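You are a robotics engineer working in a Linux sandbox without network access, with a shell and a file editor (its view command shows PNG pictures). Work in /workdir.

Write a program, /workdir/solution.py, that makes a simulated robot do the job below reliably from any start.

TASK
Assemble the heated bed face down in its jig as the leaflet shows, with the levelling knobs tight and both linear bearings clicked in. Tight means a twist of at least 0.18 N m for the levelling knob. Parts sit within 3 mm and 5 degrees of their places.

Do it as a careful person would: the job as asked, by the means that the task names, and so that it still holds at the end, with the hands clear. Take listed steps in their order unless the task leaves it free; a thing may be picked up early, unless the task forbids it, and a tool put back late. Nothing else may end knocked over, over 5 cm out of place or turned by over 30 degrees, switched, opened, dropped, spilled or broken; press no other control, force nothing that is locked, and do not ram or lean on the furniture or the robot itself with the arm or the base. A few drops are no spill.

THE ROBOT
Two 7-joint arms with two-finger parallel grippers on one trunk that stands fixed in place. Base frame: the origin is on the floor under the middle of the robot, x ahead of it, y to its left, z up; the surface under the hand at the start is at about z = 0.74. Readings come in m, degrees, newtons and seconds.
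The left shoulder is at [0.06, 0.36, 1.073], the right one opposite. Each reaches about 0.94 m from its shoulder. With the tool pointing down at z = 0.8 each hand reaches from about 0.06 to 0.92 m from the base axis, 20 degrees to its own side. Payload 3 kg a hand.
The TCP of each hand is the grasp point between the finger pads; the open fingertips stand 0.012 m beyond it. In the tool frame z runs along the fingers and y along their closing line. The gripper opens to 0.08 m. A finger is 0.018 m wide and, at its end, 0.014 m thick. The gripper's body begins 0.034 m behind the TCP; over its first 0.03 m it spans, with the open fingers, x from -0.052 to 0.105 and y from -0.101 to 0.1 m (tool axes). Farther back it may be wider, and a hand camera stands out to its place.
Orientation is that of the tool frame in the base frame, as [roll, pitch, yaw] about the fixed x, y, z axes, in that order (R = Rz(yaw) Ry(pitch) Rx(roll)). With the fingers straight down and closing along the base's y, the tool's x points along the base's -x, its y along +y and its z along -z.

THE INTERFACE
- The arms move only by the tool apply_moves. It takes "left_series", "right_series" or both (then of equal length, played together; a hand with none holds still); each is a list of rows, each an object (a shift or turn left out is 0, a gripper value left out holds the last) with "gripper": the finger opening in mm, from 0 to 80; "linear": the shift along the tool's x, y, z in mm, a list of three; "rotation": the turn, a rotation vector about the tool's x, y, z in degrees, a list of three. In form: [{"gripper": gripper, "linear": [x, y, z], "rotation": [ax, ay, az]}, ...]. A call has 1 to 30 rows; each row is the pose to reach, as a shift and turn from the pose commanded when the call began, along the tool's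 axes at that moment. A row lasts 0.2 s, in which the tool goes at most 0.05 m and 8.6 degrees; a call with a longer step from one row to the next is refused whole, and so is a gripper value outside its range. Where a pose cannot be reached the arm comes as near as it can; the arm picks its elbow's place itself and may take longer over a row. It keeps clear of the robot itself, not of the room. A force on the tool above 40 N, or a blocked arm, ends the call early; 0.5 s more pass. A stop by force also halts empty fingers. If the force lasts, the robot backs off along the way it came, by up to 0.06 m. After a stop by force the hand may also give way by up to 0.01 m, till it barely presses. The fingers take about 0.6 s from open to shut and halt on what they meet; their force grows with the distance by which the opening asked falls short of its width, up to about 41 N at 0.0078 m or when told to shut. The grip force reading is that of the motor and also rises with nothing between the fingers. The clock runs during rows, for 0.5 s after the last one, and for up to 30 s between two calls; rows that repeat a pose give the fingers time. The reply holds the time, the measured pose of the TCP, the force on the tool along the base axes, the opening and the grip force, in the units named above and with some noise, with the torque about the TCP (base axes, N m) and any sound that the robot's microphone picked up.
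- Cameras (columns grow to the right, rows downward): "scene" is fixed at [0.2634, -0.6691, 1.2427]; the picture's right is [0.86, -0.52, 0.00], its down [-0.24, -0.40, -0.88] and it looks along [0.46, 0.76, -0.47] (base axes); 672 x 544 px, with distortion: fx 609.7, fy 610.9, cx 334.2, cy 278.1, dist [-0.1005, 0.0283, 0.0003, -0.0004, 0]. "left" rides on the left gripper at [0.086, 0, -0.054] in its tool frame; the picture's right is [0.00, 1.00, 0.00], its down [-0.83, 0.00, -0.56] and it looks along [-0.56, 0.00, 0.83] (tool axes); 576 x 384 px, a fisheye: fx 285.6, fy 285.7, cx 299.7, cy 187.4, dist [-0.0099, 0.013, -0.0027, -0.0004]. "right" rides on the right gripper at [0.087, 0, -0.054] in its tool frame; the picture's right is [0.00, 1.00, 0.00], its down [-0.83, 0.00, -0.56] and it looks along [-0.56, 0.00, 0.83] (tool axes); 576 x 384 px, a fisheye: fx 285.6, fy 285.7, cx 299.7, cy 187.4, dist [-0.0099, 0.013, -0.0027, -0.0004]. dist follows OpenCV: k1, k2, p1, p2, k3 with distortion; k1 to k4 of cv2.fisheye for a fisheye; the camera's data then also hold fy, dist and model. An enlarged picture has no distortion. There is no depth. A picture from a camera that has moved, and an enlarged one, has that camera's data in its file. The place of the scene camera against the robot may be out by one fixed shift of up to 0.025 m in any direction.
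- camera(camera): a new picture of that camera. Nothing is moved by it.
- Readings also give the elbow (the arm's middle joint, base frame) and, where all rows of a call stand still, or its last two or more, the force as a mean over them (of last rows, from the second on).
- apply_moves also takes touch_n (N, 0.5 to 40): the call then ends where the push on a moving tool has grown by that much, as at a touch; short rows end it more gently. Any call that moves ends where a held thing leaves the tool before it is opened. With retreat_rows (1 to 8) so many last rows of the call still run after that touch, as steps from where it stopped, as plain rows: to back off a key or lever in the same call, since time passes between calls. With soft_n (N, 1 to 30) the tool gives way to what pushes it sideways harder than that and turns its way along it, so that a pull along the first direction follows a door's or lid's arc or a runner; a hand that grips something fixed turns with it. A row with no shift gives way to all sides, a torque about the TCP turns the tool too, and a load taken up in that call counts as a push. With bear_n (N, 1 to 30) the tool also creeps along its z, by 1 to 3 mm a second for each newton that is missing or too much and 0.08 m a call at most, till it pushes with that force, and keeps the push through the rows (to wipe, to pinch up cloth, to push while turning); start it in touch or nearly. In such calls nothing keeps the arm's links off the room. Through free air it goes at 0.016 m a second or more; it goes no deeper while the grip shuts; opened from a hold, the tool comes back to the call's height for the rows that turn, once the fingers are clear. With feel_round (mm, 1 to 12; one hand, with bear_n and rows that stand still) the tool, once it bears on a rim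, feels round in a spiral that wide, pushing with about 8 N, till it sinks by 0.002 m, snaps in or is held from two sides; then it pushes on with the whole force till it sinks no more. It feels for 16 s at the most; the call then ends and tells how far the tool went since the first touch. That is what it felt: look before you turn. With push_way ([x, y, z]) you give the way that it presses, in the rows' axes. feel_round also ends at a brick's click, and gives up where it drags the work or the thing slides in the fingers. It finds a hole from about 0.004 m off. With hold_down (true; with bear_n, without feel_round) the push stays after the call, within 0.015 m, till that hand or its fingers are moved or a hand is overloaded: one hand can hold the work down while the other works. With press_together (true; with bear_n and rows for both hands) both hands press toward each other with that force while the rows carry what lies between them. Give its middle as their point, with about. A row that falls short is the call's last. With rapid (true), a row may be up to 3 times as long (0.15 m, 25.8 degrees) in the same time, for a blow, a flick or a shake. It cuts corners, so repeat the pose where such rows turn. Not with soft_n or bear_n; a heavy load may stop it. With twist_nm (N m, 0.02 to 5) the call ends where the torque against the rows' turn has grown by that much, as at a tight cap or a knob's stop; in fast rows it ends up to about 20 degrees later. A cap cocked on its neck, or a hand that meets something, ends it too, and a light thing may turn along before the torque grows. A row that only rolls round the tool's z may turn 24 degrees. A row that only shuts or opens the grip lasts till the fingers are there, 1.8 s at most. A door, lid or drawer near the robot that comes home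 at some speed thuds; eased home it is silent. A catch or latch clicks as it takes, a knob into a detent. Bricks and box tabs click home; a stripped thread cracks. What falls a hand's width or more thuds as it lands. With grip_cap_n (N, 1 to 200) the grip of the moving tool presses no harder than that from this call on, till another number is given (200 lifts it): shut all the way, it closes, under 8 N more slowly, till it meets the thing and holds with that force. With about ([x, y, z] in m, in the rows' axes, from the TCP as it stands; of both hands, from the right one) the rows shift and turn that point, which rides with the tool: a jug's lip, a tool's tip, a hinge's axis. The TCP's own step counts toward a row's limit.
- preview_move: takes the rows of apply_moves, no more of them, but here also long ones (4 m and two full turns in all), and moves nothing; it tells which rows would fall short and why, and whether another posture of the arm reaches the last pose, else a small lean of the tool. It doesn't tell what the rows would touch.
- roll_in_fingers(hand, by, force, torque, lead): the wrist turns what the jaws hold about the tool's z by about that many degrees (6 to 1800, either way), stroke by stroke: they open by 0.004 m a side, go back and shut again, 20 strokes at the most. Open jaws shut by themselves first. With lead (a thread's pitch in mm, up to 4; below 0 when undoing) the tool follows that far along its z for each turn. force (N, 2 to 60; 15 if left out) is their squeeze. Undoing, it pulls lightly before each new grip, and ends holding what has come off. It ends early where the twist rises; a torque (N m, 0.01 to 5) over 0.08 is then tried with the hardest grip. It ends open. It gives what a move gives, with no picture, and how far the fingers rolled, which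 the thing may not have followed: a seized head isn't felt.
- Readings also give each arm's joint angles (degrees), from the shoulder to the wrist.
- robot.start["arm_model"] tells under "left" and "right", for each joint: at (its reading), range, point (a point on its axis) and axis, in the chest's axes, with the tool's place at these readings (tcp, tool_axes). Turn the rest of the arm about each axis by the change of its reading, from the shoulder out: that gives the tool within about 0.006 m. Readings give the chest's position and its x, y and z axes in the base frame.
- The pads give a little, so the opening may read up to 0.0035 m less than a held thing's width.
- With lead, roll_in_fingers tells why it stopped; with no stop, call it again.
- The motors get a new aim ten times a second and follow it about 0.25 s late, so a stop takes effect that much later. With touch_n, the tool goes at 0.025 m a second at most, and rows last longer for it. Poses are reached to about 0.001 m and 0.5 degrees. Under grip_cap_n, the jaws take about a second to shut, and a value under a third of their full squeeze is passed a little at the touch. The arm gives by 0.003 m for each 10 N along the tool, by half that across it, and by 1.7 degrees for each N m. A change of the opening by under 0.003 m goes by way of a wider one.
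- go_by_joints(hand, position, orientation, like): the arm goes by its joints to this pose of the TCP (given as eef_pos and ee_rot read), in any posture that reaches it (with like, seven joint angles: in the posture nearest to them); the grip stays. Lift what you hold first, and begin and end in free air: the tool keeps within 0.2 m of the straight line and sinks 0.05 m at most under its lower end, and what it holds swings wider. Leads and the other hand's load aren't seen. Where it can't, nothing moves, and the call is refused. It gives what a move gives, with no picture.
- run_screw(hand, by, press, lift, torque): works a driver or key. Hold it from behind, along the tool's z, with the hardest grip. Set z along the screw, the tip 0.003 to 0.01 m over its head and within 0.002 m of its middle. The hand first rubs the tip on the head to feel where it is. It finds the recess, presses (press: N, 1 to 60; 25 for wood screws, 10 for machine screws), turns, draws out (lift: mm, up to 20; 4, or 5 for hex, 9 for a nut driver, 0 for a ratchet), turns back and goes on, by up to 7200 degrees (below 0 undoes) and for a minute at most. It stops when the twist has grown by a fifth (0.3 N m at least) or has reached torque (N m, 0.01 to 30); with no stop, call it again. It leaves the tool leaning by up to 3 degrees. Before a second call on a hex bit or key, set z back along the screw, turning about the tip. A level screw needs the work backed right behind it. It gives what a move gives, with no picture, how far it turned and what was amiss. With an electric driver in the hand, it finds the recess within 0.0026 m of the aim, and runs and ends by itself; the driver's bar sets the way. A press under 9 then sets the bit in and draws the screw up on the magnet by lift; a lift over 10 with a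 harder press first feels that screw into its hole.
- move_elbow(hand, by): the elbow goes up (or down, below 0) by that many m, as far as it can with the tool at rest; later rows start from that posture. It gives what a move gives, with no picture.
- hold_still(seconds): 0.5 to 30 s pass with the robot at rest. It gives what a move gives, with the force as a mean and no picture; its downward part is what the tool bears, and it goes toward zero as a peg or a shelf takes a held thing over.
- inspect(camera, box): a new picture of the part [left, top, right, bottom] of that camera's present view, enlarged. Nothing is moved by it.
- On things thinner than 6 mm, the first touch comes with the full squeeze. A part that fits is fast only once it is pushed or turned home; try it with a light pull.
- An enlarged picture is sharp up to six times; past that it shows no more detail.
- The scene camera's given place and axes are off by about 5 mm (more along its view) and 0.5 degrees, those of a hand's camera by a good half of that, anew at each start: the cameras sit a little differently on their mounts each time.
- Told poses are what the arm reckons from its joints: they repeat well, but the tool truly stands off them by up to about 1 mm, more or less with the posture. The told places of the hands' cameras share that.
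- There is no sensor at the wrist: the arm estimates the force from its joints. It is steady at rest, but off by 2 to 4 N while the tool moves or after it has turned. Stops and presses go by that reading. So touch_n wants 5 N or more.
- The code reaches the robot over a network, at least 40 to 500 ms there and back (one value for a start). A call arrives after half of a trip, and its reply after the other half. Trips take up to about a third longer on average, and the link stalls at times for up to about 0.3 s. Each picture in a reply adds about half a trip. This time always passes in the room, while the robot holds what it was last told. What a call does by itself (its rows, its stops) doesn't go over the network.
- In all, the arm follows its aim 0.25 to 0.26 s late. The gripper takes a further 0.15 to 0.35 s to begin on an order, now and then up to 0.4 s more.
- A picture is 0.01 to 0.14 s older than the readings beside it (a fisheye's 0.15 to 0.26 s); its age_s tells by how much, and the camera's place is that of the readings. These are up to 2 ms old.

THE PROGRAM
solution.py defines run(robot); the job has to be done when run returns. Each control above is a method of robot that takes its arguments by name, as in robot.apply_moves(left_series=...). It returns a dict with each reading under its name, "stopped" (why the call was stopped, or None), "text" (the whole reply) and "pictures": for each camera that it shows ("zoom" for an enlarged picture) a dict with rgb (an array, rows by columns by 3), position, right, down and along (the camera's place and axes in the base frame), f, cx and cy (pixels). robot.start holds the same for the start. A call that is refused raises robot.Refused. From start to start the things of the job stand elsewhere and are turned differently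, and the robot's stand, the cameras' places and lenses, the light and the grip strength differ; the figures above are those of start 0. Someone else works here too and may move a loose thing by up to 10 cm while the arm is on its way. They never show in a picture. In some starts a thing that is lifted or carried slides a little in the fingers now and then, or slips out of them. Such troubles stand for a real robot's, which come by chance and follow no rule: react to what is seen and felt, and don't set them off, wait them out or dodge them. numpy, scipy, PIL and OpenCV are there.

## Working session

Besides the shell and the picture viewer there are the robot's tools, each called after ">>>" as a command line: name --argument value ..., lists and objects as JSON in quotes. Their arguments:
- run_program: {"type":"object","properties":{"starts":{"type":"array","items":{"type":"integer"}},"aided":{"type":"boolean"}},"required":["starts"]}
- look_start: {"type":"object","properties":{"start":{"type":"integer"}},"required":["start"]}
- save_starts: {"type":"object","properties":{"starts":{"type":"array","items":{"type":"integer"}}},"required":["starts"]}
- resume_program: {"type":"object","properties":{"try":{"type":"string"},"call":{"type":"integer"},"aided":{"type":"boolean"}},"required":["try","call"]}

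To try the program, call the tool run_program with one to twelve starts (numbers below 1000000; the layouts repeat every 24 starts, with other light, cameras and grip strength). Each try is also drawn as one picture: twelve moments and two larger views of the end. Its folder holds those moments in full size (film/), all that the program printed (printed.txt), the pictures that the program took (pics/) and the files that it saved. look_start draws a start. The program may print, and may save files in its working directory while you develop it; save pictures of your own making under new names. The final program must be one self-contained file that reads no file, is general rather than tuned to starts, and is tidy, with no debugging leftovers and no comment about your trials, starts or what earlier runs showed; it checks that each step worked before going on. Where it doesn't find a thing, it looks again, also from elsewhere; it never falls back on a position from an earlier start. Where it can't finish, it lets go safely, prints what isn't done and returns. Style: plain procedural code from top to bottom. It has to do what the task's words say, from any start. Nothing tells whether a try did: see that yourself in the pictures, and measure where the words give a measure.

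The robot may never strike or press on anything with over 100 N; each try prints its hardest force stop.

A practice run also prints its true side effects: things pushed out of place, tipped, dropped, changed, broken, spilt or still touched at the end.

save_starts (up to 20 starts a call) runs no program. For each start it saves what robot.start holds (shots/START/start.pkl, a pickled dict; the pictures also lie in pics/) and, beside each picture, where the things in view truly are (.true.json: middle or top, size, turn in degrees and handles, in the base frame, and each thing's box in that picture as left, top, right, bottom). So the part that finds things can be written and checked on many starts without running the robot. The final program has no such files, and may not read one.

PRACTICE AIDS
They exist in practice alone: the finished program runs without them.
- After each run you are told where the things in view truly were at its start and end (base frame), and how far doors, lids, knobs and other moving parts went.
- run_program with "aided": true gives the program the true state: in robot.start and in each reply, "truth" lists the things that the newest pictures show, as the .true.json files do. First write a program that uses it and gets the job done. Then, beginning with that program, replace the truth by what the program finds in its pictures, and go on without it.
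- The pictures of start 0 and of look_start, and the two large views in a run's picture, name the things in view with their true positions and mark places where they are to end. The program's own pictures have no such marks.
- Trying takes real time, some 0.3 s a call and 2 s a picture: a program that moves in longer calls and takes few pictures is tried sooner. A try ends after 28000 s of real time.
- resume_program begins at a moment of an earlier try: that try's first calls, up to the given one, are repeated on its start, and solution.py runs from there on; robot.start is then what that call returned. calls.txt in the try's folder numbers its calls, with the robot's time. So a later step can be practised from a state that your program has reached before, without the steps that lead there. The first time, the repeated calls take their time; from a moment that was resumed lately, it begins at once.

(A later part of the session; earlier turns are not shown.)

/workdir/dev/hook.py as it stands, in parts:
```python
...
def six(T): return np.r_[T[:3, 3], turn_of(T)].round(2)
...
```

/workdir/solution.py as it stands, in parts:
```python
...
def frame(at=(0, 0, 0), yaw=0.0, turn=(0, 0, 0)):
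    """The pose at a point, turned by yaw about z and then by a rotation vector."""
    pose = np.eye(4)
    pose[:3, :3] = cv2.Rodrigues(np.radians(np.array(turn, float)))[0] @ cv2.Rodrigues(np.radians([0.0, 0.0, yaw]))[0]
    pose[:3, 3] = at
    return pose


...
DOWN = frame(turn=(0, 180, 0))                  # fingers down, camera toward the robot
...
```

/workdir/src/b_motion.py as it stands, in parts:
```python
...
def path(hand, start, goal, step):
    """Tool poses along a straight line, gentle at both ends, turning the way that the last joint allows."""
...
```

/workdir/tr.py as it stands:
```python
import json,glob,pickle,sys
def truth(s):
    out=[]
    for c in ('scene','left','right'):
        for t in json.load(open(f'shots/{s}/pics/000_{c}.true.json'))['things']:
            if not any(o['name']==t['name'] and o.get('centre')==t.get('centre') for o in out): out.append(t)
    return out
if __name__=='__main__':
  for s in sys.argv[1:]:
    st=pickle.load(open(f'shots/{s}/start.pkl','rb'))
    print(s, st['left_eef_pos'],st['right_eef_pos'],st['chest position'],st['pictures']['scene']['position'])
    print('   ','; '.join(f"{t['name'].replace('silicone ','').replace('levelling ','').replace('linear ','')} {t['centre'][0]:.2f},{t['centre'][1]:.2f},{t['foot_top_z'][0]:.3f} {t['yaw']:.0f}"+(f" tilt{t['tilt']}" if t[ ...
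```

```bash
cd /workdir && cat build.sh && wc -l src/*.py dev/*.py && cat src/a_geometry.py
```

```text
#!/bin/bash
# usage: build.sh [extra files...]  -> solution.py = src/*.py + extras
cd /workdir; cat src/*.py "$@" > solution.py; python3 -c "import solution"
  155 src/a_geometry.py
   67 src/b_motion.py
  131 src/c_vision.py
   40 dev/e1.py
   33 dev/e2.py
   65 dev/e3.py
   46 dev/hook.py
   73 dev/lib0.py
  610 total
"""Assemble the heated bed in its jig, in the leaflet's order.

The left hand fits the cable guide, the spacers, the carriage, the knobs and the bearings; a part that it cannot
take as it lies is first brought to a free spot by whichever hand can. Everything is located by fitting the
outlines of simple solid models to pictures of the hand cameras.

Lengths are in mm and angles in degrees. A pose is a 4 x 4 matrix, in the base frame unless said otherwise.
"""
from itertools import product
from types import SimpleNamespace

import cv2
import numpy as np
from numpy.linalg import inv, norm
from scipy.ndimage import gaussian_filter1d
from scipy.spatial.transform import Rotation


# ---------------------------------------------------------------- poses and solids

def frame(at=(0, 0, 0), yaw=0.0, turn=(0, 0, 0)):
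    """The pose at a point, turned by yaw about z and then by a rotation vector."""
    pose = np.eye(4)
    pose[:3, :3] = cv2.Rodrigues(np.radians(np.array(turn, float)))[0] @ cv2.Rodrigues(np.radians([0.0, 0.0, yaw]))[0]
    pose[:3, 3] = at
    return pose


def apply(pose, points):
    return np.asarray(points, float) @ pose[:3, :3].T + pose[:3, 3]


def raised(pose, height):
    return frame((0, 0, height)) @ pose


def turn_of(pose):
    return Rotation.from_matrix(pose[:3, :3]).as_rotvec(degrees=True)


def heading(vector):
    return np.degrees(np.arctan2(vector[1], vector[0]))


def swing(start, end):
    """The shortest rotation vector that takes one unit vector to another."""
    axis = np.cross(start, end)
    return axis / (norm(axis) + 1e-12) * np.degrees(np.arctan2(norm(axis), np.dot(start, end)))


def lattice(xs, ys, zs):
    return np.stack(np.meshgrid(xs, ys, zs, indexing='ij'), -1).reshape(-1, 3).astype(float)


def circle(radius, x=0.0, y=0.0, count=48):
    angle = np.arange(count) * 2 * np.pi / count
    return np.c_[x + radius * np.cos(angle), y + radius * np.sin(angle)]


def rectangle(x0, x1, y0, y1, radius=0.0):
    """An anticlockwise loop from the corner (x1, y1) on; a rounded corner has seven points."""
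    x0, x1, y0, y1 = x0 + radius, x1 - radius, y0 + radius, y1 - radius
    arc = np.linspace(0, np.pi / 2, 7 if radius else 1)
    return np.array([(x + radius * np.cos(angle), y + radius * np.sin(angle))
                     for k, (x, y) in enumerate([(x1, y1), (x0, y1), (x0, y0), (x1, y0)])
                     for angle in arc + k * np.pi / 2])


def prism(outer, z0, z1, holes=(), turn=(0, 0, 0), spacing=1.0):
    """A solid: its faces, and samples of its edges (point, direction, normals of the two faces that meet there)."""
    loops = [outer] + [hole[::-1] for hole in holes]
    ends = [[np.c_[loop, np.full(len(loop), z)] for loop in loops] for z in (z0, z1)]
    up = np.array([0.0, 0.0, 1.0])
    faces, edges = list(ends), []
    for low, high in zip(*ends):
        out = np.cross(low - np.roll(low, 1, 0), up)
        out /= norm(out, axis=1, keepdims=True)
        for i in range(len(low)):
            faces.append([[low[i - 1], low[i], high[i], high[i - 1]]])
            for a, b, other in ((low[i - 1], low[i], -up), (high[i - 1], high[i], up),
                                (low[i - 1], high[i - 1], out[i - 1])):
                count = max(1, round(norm(b - a) / spacing))
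                edges += [(a + (b - a) * (k + 0.5) / count, (b - a) / norm(b - a), out[i], other)
                          for k in range(count)]
    pose = frame(turn=turn)
    return SimpleNamespace(faces=[[apply(pose, loop) for loop in face] for face in faces], edges=apply(pose, edges))


def union(*solids):
    return SimpleNamespace(faces=[face for solid in solids for face in solid.faces],
                           edges=np.concatenate([solid.edges for solid in solids]))


def guide_solid():
    """Origin under the screw hole; the pin hole and the cable channel lie toward -x."""
    plate = rectangle(-36.7, 9, -8, 8, 3.2)
    return union(prism(plate, 0, 2.5, [circle(4.5, x, 0, 24) for x in (0, -18)]),
                 prism(plate, 2.5, 3, [circle(2.9, x, 0, 24) for x in (0, -18)]),
                 prism(rectangle(-36.7, -23.2, -8, 18.8), 0, 7.6),
                 prism(rectangle(-36.7, -33.7, -8, 18.8), 7.6, 14),
                 prism(rectangle(-26.2, -23.2, -8, 18.8), 7.6, 14))


def carriage_solid():
    """The plate alone. Origin under its middle, x along the bearings."""
    bar = rectangle(60, 80, -80, 80, 9)
    half = np.r_[[[60, -50]], bar[14:], bar[:14], [[60, 50]]]
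    plate = np.r_[half, -half]
    return union(prism(plate, 0, 2.5, [circle(4.5, x, y, 16) for x, y in SCREWS], spacing=2),
                 prism(plate, 2.5, 3, [circle(3, x, y, 16) for x, y in SCREWS], spacing=2))


def pads_solid(gap):
    """What a hand's camera sees of the two black finger pads, in the tool frame."""
    side = np.r_[rectangle(-8.7, 8.7, -9, 12, 5)[:14], [[-8.7, -5.4], [8.7, -5.4]]]
    front = np.r_[side[:7], [[8.6, -5.4], [8.7, -5.4]]]
    return union(*[prism(loop, start, start + thick, turn=(90, 0, 0))
                   for loop, thick in ((side, 7.5), (front, 9.5)) for start in (gap / 2, -gap / 2 - thick)])


def hand_solid(gap):
    """The fingers and the lower edge of the gripper's body, slightly oversize, in the tool frame."""
    finger = np.array([(-12.5, 0), (6, 0), (6, 6), (26, 14), (26, 9), (36, 9), (36, 30), (26, 28), (-12.5, 15)])
    finger = finger + (0, gap / 2 - 0.4)
    return union(prism(finger, -9.5, 9.5, turn=(0, 90, 0), spacing=99),
                 prism(finger[::-1] * (1, -1), -9.5, 9.5, turn=(0, 90, 0), spacing=99),
                 *[prism(rectangle(-20, 0, y, y + 40), -45, -32, spacing=99) for y in range(-100, 100, 40)])


# ---------------------------------------------------------------- the robot, the bed and the parts

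TABLE = 740.0
SIDE = {'left': 1, 'right': -1}
SHOULDER = {'left': np.array([60.0, 360.0, 1073.0]), 'right': np.array([60.0, -360.0, 1073.0])}
DOWN = frame(turn=(0, 180, 0))                  # fingers down, camera toward the robot
MOUNT = frame((86, 0, -54), 90, (0, -34.2, 0))  # a hand's camera in its tool frame, before calibration
UP = np.array([0.0, 0.0, 1.0])

# The bed's frame lies on the table under its middle, with x toward the leaflet. The first screw has the pin beside it.
SCREWS = [(70, -70), (70, 70), (-70, 70), (-70, -70)]
SCREW_TOP = 37.0
BED = prism(rectangle(-90, 90, -90, 90), 2.9, 3, spacing=2)
BED.edges = BED.edges[abs(BED.edges[:, 0, :2]).min(1) < 54]     # the jig hides the corners

# A colour is (red - green, blue - green) over the brightness, in a picture balanced so that the table is neutral.
GREY, TEAL = (-0.1, 0.29), (-0.55, 0.35)

GUIDE = SimpleNamespace(name='cable guide', solid=guide_solid(), colour=(1.1, 0.05), middle=(-17, 3, 6), radius=28)
SHORT_SPACER = SimpleNamespace(name='short spacer', solid=prism(circle(8), 0.3, 14.7), colour=(-0.33, 1.0), middle=(0, 0, 7.5), radius=11)
SPACER = SimpleNamespace(name='spacer', solid=prism(circle(8), 0.3, 17.7), colour=(0.7, -0.52), middle=(0, 0, 9), radius=12)
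CARRIAGE = SimpleNamespace(name='carriage', solid=carriage_solid(), colour=GREY, middle=(0, 0, 3), radius=110)
KNOB = SimpleNamespace(name='knob', solid=prism(circle(19.25 + 0.77 * np.cos(np.arange(96) * np.pi / 4), count=96), 3.4, 13), colour=(0.07, -0.72), middle=(0, 0, 8), radius=21)
BEARING = SimpleNamespace(name='bearing', solid=prism(circle(7.5), -22.3, 22.3, turn=(0, 90, 0)), colour=(-0.08, 0.22), middle=(0, 0, 0), radius=24)

job = SimpleNamespace()     # the robot, its latest readings and what has been seen; filled by run()
```

```bash
cd /workdir && cat src/b_motion.py src/c_vision.py dev/hook.py dev/e3.py
```

```text
# ---------------------------------------------------------------- moving

def send(control, **arguments):
    """Call one of the robot's controls and keep the readings of its reply."""
    reply = getattr(job.robot, control)(**arguments)
    job.readings.update(reply)
    return reply


def tool(hand):
    pose = frame(np.array(job.readings[hand + '_eef_pos']) * 1000)
    pose[:3, :3] = Rotation.from_euler('xyz', job.readings[hand + '_ee_rot'], degrees=True).as_matrix()
    return pose


def gap(hand):
    return job.readings[hand + '_finger_gap'] * 1000


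def lean_and_twist(hand, pose):
    """A tool pose's lean from the vertical (a rotation vector) and the angle that it asks of the last joint."""
    lean = swing(-UP, pose[:3, 2])
    yaw = heading(-(frame(turn=-lean) @ pose)[:3, 0])
    return lean, (SIDE[hand] * (yaw - heading(pose[:3, 3] - SHOULDER[hand])) + 225) % 360 - 225


def stretch(hand, pose):
    """The distance from the shoulder to the wrist's centre that a tool pose needs; 719 mm with a straight arm."""
    shoulder = apply(inv(pose), SHOULDER[hand])
    return np.hypot(norm(shoulder[:2]) - 88, shoulder[2] + 207)


def reachable(hand, pose):
    return 240 < stretch(hand, pose) < 717 and -190 < lean_and_twist(hand, pose)[1] < 80


def path(hand, start, goal, step):
    """Tool poses along a straight line, gentle at both ends, turning the way that the last joint allows."""
    (lean0, twist0), (lean1, twist1) = lean_and_twist(hand, start), lean_and_twist(hand, goal)
    yaw0 = heading(start[:3, 3] - SHOULDER[hand]) + SIDE[hand] * twist0
    yaw1 = heading(goal[:3, 3] - SHOULDER[hand]) + SIDE[hand] * twist1
    shift = goal[:3, 3] - start[:3, 3]
    count = int(np.ceil(max(norm(shift) / step, np.hypot(yaw1 - yaw0, norm(lean1 - lean0)) / 7, 0.1)))
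    shares = np.append(np.arange(0.5, count) / count, 1)
    return [frame(start[:3, 3] + s * shift, yaw0 + s * (yaw1 - yaw0), lean0 + s * (lean1 - lean0)) for s in shares]


def play(hand, poses, **options):
    """One apply_moves call through the given tool poses."""
    local = [inv(tool(hand)) @ pose for pose in poses]
    rows = [dict(linear=pose[:3, 3].tolist(), rotation=turn_of(pose).tolist()) for pose in local]
    return send('apply_moves', **{hand + '_series': rows}, **options)


def move(hand, goal, step=35.0, **options):
    """Go straight to a tool pose. Gives the last reply."""
    while True:
        poses = path(hand, tool(hand), goal, step)
        reply = play(hand, (poses + [goal])[:24], **options)
        if len(poses) < 24 or reply['stopped']:
            return reply


def set_fingers(hand, opening, **options):
    return send('apply_moves', **{hand + '_series': [dict(gripper=float(np.clip(opening, 0, 80)))]}, **options)


# ---------------------------------------------------------------- pictures and outlines

def make_view(hand, picture):
    """A picture with its camera's pose and lens, its colours against the table's, and a mask of the hand in it."""
    balanced = cv2.GaussianBlur(np.float32(picture['rgb']), (0, 0), 0.7) / job.wood[hand]
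    light = balanced.mean(2) + 0.05
    view = SimpleNamespace(eye=tool(hand) @ job.mount[hand], lens=picture, light=light,
                           colour=(balanced[..., ::2] - balanced[..., 1:2]) / light[..., None])
    view.hidden = cv2.dilate(silhouette(view, hand_solid(gap(hand)), tool(hand)), np.ones((7, 7), np.uint8))
    return view


def look(hand):
    return make_view(hand, send('camera', camera=hand)['pictures'][hand])


def look_at(hand, point, radius):
    """An enlarged view of what lies within a radius of a point."""
    camera = SimpleNamespace(eye=tool(hand) @ job.mount[hand], lens=job.lens[hand])
    size = np.array(camera.lens['rgb'].shape[1::-1])
    centre = np.clip(project(camera, point), 10, size - 10)
    half = np.clip(camera.lens['f'] * radius / norm(point - camera.eye[:3, 3]), 45, 190)
    box = np.r_[np.maximum(centre - half, 0), np.minimum(centre + half, size)]
    return make_view(hand, send('inspect', camera=hand, box=[int(edge) for edge in box])['pictures']['zoom'])


def project(view, points):
    local, lens = apply(inv(view.eye), points), view.lens
    if lens.get('model') == 'fisheye':
        off = norm(local[..., :2], axis=-1, keepdims=True) + 1e-9
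        angle = np.arctan2(off, local[..., 2:])
        flat = local[..., :2] / off * angle * np.polyval([*lens['dist'][::-1], 1], np.minimum(angle, 1.3) ** 2)
    else:
        flat = local[..., :2] / np.maximum(local[..., 2:], 1.0)
    return flat * lens['f'] + (lens['cx'], lens['cy'])


def sample(image, pixels, outside=None):
    """The image's values at an array of pixels; beyond its border the given value, or else the border's own."""
    grid = np.float32(pixels).reshape(len(pixels), -1, 2)
    border = dict(borderMode=cv2.BORDER_REPLICATE) if outside is None else dict(borderValue=outside)
    return cv2.remap(image, grid, None, cv2.INTER_LINEAR, **border).reshape(pixels.shape[:-1] + image.shape[2:])


def likeness(view, colour):
    """About 1 where the view has that colour, 0 on the table and on other colours."""
    scaled = np.float32(colour) / np.dot(colour, colour)
    along, across = view.colour @ scaled, view.colour @ (scaled[::-1] * (1, -1))
    return np.float32(np.clip(np.minimum(along, 3 - along) - 2 * np.maximum(abs(across) - 0.2, 0), 0, 1))


def silhouette(view, solid, pose):
    mask = np.zeros(view.light.shape, np.uint8)
    loops = [loop for face in solid.faces for loop in face]
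    pixels = np.clip(project(view, apply(pose, np.concatenate(loops))), -1500, 2000)
    loops = iter(np.split(np.int32(np.round(pixels * 16)), np.cumsum([len(loop) for loop in loops])))
    for face in solid.faces:
        cv2.fillPoly(mask, [next(loops) for _ in face], 1, shift=4)
    return mask


def outline(view, solid, pose):
    """The visible samples of a solid's outline: their points on the solid, their pixels and outward normals."""
    point, along, first, second = solid.edges.transpose(1, 0, 2)
    sight = point - apply(inv(pose), view.eye[:3, 3])
    rim = (sight * first).sum(1) * (sight * second).sum(1) < 0
    point, along, out = point[rim], along[rim], (first + second)[rim]
    pixel = project(view, apply(pose, point))
    normal = (project(view, apply(pose, point + 0.1 * along)) - pixel)[:, ::-1] * (1, -1)
    normal *= np.sign((normal * (project(view, apply(pose, point + 0.1 * out)) - pixel)).sum(1, keepdims=True))
    normal /= norm(normal, axis=1, keepdims=True) + 1e-12
    seen = (sample(silhouette(view, solid, pose), pixel + 2 * normal, 1) == 0) & (sample(view.hidden, pixel, 1) == 0)
    return point[seen], pixel[seen], normal[seen]


def find_steps(image, pixel, normal, span):
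    """How far along each normal, within a span, the image drops most steeply, and by how much it drops."""
    stride = max(0.8, span / 6) / 3
    offset = np.arange(-span - 9 * stride, span + 9.1 * stride, stride)
    profile = sample(image, pixel[:, None] + offset[:, None] * normal[:, None])
    drop, offset = -7.5 * gaussian_filter1d(profile, 3, axis=1, order=1)[:, 9:-9], offset[9:-9]
    peak = (drop[:, 1:-1] >= drop[:, :-2]) & (drop[:, 1:-1] > drop[:, 2:])
    rating = np.where(peak, drop[:, 1:-1], 0) * np.exp(-0.7 * (offset[1:-1] / span) ** 2)
    best = rating.argmax(1) + 1
    before, top, after = (drop[np.arange(len(pixel)), best + k] for k in (-1, 0, 1))
    fine = np.clip(0.5 * (before - after) / np.minimum(before - 2 * top + after, -1e-9), -0.5, 0.5)
    return offset[best] + fine * stride, np.where(rating.max(1) > 0, top, 0)


def fit(sights, solid, guess, doubt, reach=24):
    """Shift and turn a solid till its outline lies on the edges of what is bright in some (view, image) pairs.

    doubt tells how far the guess may be off along and about its own axes, reach how far in pixels.
    Gives the pose and the share of the outline that found its edge.
    """
    change, doubt = np.zeros(6), np.array(doubt, float) + 1e-6

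    def posed(by):
        return guess @ frame(by[:3], turn=by[3:])

    for span in [s for s in (90, 60, 40, 24, 16, 10, 6, 4, 4) if s <= reach]:
        found = []
        for view, image in sights:
            point, pixel, normal = outline(view, solid, posed(change))
            if len(point):
                moved = np.array([project(view, apply(posed(change + 0.01 * unit), point)) for unit in np.eye(6)])
                found.append((((moved - pixel) * normal).sum(2).T * 100, *find_steps(image, pixel, normal, span)))
        if not found:
            return guess, 0.0
        slope, miss, drop = (np.concatenate(column) for column in zip(*found))
        trust, step = np.clip((drop - 0.05) / 0.2, 0, 1), np.zeros(6)
        for scale in span * np.array([1, 0.6, 0.4, 0.3, 0.25, 0.25]):
            weighted = slope.T * trust / (1 + ((miss - slope @ step) / scale) ** 2) ** 2 * 400 / len(miss) / span ** 2
            step = np.linalg.solve(weighted @ slope + np.diag(doubt ** -2), weighted @ miss - change / doubt ** 2)
        change += step
    return posed(change), np.mean((abs(miss - slope @ step) < 2.5) & (trust > 0.1))


def calibrate(hand):
    """Correct the place of a hand's camera by where it sees the open finger pads. Tells whether that worked."""
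    pose = tool(hand)
    views = [look_at(hand, apply(pose, (0, side * (gap(hand) / 2 + 4), 3)), 22) for side in (-1, 1)]
    for view in views:
        view.hidden[:] = 0
    sights = [(view, -np.log(np.maximum(view.light, 0.3))) for view in views]
    seen, share = fit(sights, pads_solid(gap(hand)), pose, (4, 4, 4, 0, 0, 0), reach=90)
    if share > 0.5:
        job.mount[hand] = inv(seen) @ pose @ job.mount[hand]
    return share > 0.7


# ======== development hook ========
import pickle as _pickle, traceback as _tb, os as _os, sys as _sys
np.set_printoptions(precision=2, suppress=True, linewidth=220)
_D = SimpleNamespace(n=0, k=0, pic=0, out=None, log=[])
def six(T): return np.r_[T[:3, 3], turn_of(T)].round(2)
def say(*a):
    print(*a, file=_D.out, flush=True)
class _Proxy:
    def __init__(s, r): s.r = r; s.start = r.start; s.Refused = r.Refused
    def __getattr__(s, name):
        def f(**kw):
            _D.n += 1
            r = getattr(s.r, name)(**kw)
            _D.pic += bool(r.get('pictures'))
            _D.log.append((name, kw, {k: v for k, v in r.items() if k not in ('pictures', 'truth')}, _D.pic, list(r.get('pictures', {}))))
            h = kw.get('hand') or ('left' if 'left_series' in kw else 'right' if 'right_series' in kw else None)
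            who = '<'.join(f.name for f in _tb.extract_stack()[-3:-7:-1] if f.name not in ('play', 'run', '<listcomp>'))
            if h and 'clock' in r:
                o = {k: v for k, v in kw.items() if 'series' not in k and k != 'hand'}
                ex = ' | '.join(l for l in r['text'].split('\n') if not l.startswith(('left_', 'right_', 'chest', 'clock', 'left joints', 'right joints')))
                say(f"#{_D.n} {r['clock']} {h[0]} {who} {o or ''} p={np.array(r[h+'_eef_pos'])*1000} F={r[h+'_force']} Tz={r[h+'_ft_torque'][2]} g={r[h+'_finger_gap']*1000:.1f}/{r[h+'_finger_force']} q3,7={r[h+'_joint angles'][2]},{r[h+'_joint angles'][6]} {'!! '+ex if ex else ''}")
            return r
        return f
_fit = fit
def fit(sights, solid, guess, doubt, reach=24):
    T, q = _fit(sights, solid, guess, doubt, reach)
    _D.k += 1
    who = [f.name for f in _tb.extract_stack()[-2:-6:-1] if f.name[0] != '<'][0]
    say(f"  fit{_D.k} pic{_D.pic} {who} at={T[:3,3]} d={six(inv(guess) @ T)} q={q:.2f}")
    ims = []
    for v, _ in sights:
        im = (255 * (np.asarray(v.lens['rgb']) / 255) ** .75).astype(np.uint8)
        for p in outline(v, solid, T)[1]:
            cv2.circle(im, tuple(np.int32(p * 16).tolist()), 14, (0, 255, 0), -1, cv2.LINE_AA, 4)
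        ims.append(cv2.resize(im, (576, 576)) if len(sights) > 1 else im)
    cv2.imwrite(f'fit{_D.k:03d}_{who}.jpg', np.hstack(ims)[..., ::-1], [1, 80])
    return T, q
_run = run
def run(robot):
    _D.out = open('trace.txt', 'w')
    try:
        _run(_Proxy(robot))
    finally:
        _pickle.dump(dict(start={k: v for k, v in robot.start.items()}, log=_D.log), open('calls.pkl', 'wb'))


def true(name):
    ts = [t for t in job.robot.start['truth'] if t['name'] == name]
    ts.sort(key=lambda t: norm(np.array(t['centre'])*1000-SHOULDER['left']))
    return [frame(np.array(t['centre'])*[1000,1000,0]+[0,0,TABLE], t['yaw']) for t in ts]
def see_bed():
    move('left', raised(tool('left'), max(0, 810-tool('left')[2,3])))
    move('left', job.bed @ frame((0,0,150),-90) @ DOWN)
    vs=[look_at('left',apply(job.bed,(x,y,3)),45) for x,y in ((90,0),(-90,0),(0,85),(0,-90))]
    T,q=fit([(v,-v.light) for v in vs],BED,job.bed,(5,5,2,0,0,2),reach=40)
    job.bed=T
def settle(goal):
    for i in range(4):
        e=six(inv(goal)@tool('left')); say('   err',e)
        if norm(e[:2])<0.3 and i: break
        play('left',[goal@frame((a*np.cos(k*np.pi/2),a*np.sin(k*np.pi/2),0),0.4*a*np.cos(k*np.pi/2)) for k,a in enumerate(np.linspace(2.5,0,14))]+[goal])
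def do(part, T, hold, width, goal, doubt, hover=60):
    H='left'
    set_fingers(H,60)
    move(H, raised(T@hold,hover))
    v=look_at(H,apply(T,part.middle),part.radius+12)
    T,q=fit([(v,likeness(v,part.colour))],part.solid,T,(3,3,0.3,0,0,doubt[5] and 8),reach=40)
    set_fingers(H,width+10)
    move(H,raised(T@hold,15)); move(H,T@hold,5,touch_n=10); say('   err',six(inv(T@hold)@tool(H)))
    set_fingers(H,0)
    def held(G):
        P=tool(H)@G
        pts=[(apply(P,(x,y,3)),25) for x,y in SCREWS] if part is CARRIAGE else [(apply(P,part.middle),part.radius+6)]
        vs=[look_at(H,*p) for p in pts]
        P,q=fit([(v,likeness(v,part.colour)) for v in vs],part.solid,P,doubt,reach=40)
        return inv(tool(H))@P
    move(H,raised(tool(H),55),20)
    G=held(inv(hold))
    up=goal@inv(G); up[2,3]=810
    move(H,up)
    if part is not CARRIAGE: G=held(G)
    else: held(G)
    end=goal@inv(G)
    top=raised(end,(job.bed[2,3]+SCREW_TOP+3-goal[2,3]) if part is not BEARING else 14)
    move(H,top,10); settle(top)
    move(H,raised(end,-1.5),4,touch_n=10); say('   end',six(inv(end)@tool(H)))
    look_at(H,apply(goal,part.middle),part.radius+15)
    return end
def release():
    set_fingers('left',gap('left')+6); move('left',raised(tool('left'),50),12); set_fingers('left',80)
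def run(robot):
    job.robot=robot; job.readings=dict(robot.start); job.lens={h:robot.start['pictures'][h] for h in SIDE}
    job.wood={h:np.float32(np.median(job.lens[h]['rgb'][20:200,100:480].reshape(-1,3),0)) for h in SIDE}
    job.mount={h:MOUNT for h in SIDE}
    say(calibrate('left'),calibrate('right'))
    move('right',frame((420,-480,1000))@DOWN)
    job.bed=frame(true('heated bed')[0][:3,3]); see_bed()
    do(GUIDE,true('cable guide')[0]@frame((13.9,-5.3,0)),frame((-30,13.5,16.8),90)@DOWN@frame(turn=(0,-6,0)),13.5,job.bed@frame((70,-70,3),-90),(1,3,3,8,1,1))
    release(); see_bed()
    T=frame(true('short silicone spacer')[0][:3,3])
    do(SHORT_SPACER,T,frame((0,0,15),-90)@DOWN,16,job.bed@frame((70,-70,6)),(1,1,3,2,2,0))
    release(); see_bed()
    for T,(x,y) in zip(true('silicone spacer'),SCREWS[1:]):
        do(SPACER,frame(T[:3,3]),frame((0,0,18),-90)@DOWN,16,job.bed@frame((x,y,3)),(1,1,3,2,2,0))
        release()
    see_bed()
    do(CARRIAGE,true('bed carriage')[0]@frame(yaw=180),frame((0,0,17))@DOWN,14,job.bed@frame((0,0,21),-90),(3,1,3,1,5,1),150)
    release(); see_bed()
    end=do(KNOB,true('levelling knob')[0]@frame(yaw=60),frame((0,0,14))@DOWN,40,job.bed@frame((-70,70,24),-90),(3,1,3,1,5,8))
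```

```bash
cd /workdir && python3 - <<'E'
s=open('src/b_motion.py').read()
s=s.replace("    return [frame(start[:3, 3] + s * shift, yaw0 + s * (yaw1 - yaw0), lean0 + s * (lean1 - lean0)) for s in shares]",
"    return [frame(start[:3, 3] + s * shift, yaw0 + s * (yaw1 - yaw0), lean0 + s * (lean1 - lean0)) @ DOWN\n            for s in shares]")
open('src/b_motion.py','w').write(s)
E
./build.sh dev/e3.py dev/hook.py; cat runs/005_start0/trace.txt; python3 tr.py 0; python3 - <<'E'
import sys; sys.path.insert(0,'/workdir')
from solution import *
a=frame((500,200,900),10)@DOWN; b=frame((600,100,800),-90,(5,0,0))@DOWN
p=path('left',a,b,35); print(len(p), six(inv(p[-1])@b), six(inv(a)@p[0]))
E
```

```text
  fit1 pic2 calibrate at=[ 523.88  172.24 1048.93] d=[ 1.23 -3.56 -1.43  0.   -0.   -0.  ] q=0.66
  fit2 pic4 calibrate at=[ 471.3  -213.73 1079.7 ] d=[ 4.6  -0.93  0.8   0.    0.   -0.  ] q=0.58
False False
0 [0.5251, 0.1758, 1.0475] [0.4759, -0.2128, 1.0805] [0.0, -0.0001, 1.0729] [ 0.2634 -0.6691  1.2427]
    cable guide 0.60,-0.01,0.740 43; short spacer 0.69,-0.02,0.740 -110; spacer 0.57,0.11,0.740 -81; spacer 0.76,0.00,0.740 66; spacer 0.67,-0.14,0.740 145; bed carriage 0.77,0.48,0.740 150; bearing 0.83,-0.08,0.740 -152; bearing 0.42,-0.13,0.740 171; knob 0.72,0.31,0.740 -54; knob 0.82,-0.26,0.740 -138; knob 0.53,-0.18,0.740 -20; knob 0.55,0.26,0.740 -138; heated bed 0.70,0.14,0.740 -90; pinned planet carrier 0.63,-0.34,0.740 -70; bare stepper motor 0.62,-0.46,0.740 -86
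16 [ 0.  0.  0.  0.  0. -0.] [-2.7  -3.86  3.33 -0.16 -0.02  3.33]
```

>>> run_program --starts '[0]' --aided true

```text
start 0: the program ran to its end; ended at 276 s after 174 calls; force stops 0; side effects: hb knob3 is still touched; picture: runs/006_start0/film.png
truly, at the start (base frame, m): cable guide middle [0.605, -0.006, 0.747], turned 43.0 degrees; short silicone spacer middle [0.688, -0.022, 0.747], turned -110.0 degrees; silicone spacer middle [0.569, 0.107, 0.749], turned -81.0 degrees; silicone spacer middle [0.759, 0.001, 0.749], turned 66.0 degrees; silicone spacer middle [0.666, -0.142, 0.749], turned 145.0 degrees; bed carriage middle [0.773, 0.482, 0.749], turned 150.0 degrees; linear bearing middle [0.827, -0.078, 0.747], turned -152.0 degrees; linear bearing middle [0.422, -0.133, 0.747], turned 171.0 degrees; levelling knob middle [0.717, 0.314, 0.747], turned -54.0 degrees; levelling knob middle [0.821, -0.263, 0.747], turned -138.0 degrees; levelling knob middle [0.534, -0.181, 0.747], turned -20.0 degrees; levelling knob middle [0.548, 0.261, 0.747], turned -138.0 degrees; heated bed middle [0.705, 0.14, 0.758], turned -90.0 degrees; pinned planet carrier middle [0.63, -0.345, 0.755], turned -70.0 degrees; bare stepper motor middle [0.62, -0.455, 0.771], turned -86.0 degrees
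truly, at the end (base frame, m): cable guide middle [0.78, 0.084, 0.75], turned -89.0 degrees; short silicone spacer middle [0.775, 0.07, 0.753], turned -108.0 degrees; silicone spacer middle [0.571, 0.199, 0.749], turned -97.0 degrees; silicone spacer middle [0.635, 0.21, 0.752], turned 76.0 degrees; silicone spacer middle [0.635, 0.069, 0.752], turned 153.0 degrees; bed carriage middle [0.704, 0.139, 0.77], turned 90.0 degrees; linear bearing middle [0.827, -0.078, 0.747], turned -152.0 degrees; linear bearing middle [0.422, -0.133, 0.747], turned 171.0 degrees; levelling knob middle [0.717, 0.314, 0.747], turned -54.0 degrees; levelling knob middle [0.821, -0.263, 0.747], turned -138.0 degrees; levelling knob middle [0.534, -0.181, 0.747], turned -20.0 degrees; levelling knob middle [0.634, 0.21, 0.775], turned -150.0 degrees; heated bed middle [0.705, 0.14, 0.758], turned -90.0 degrees; bare stepper motor middle [0.62, -0.455, 0.771], turned -86.0 degrees; leaflet middle [0.969, 0.12, 0.873], turned -90.0 degrees; pinned planet carrier middle [0.63, -0.345, 0.755], turned -70.0 degrees
```

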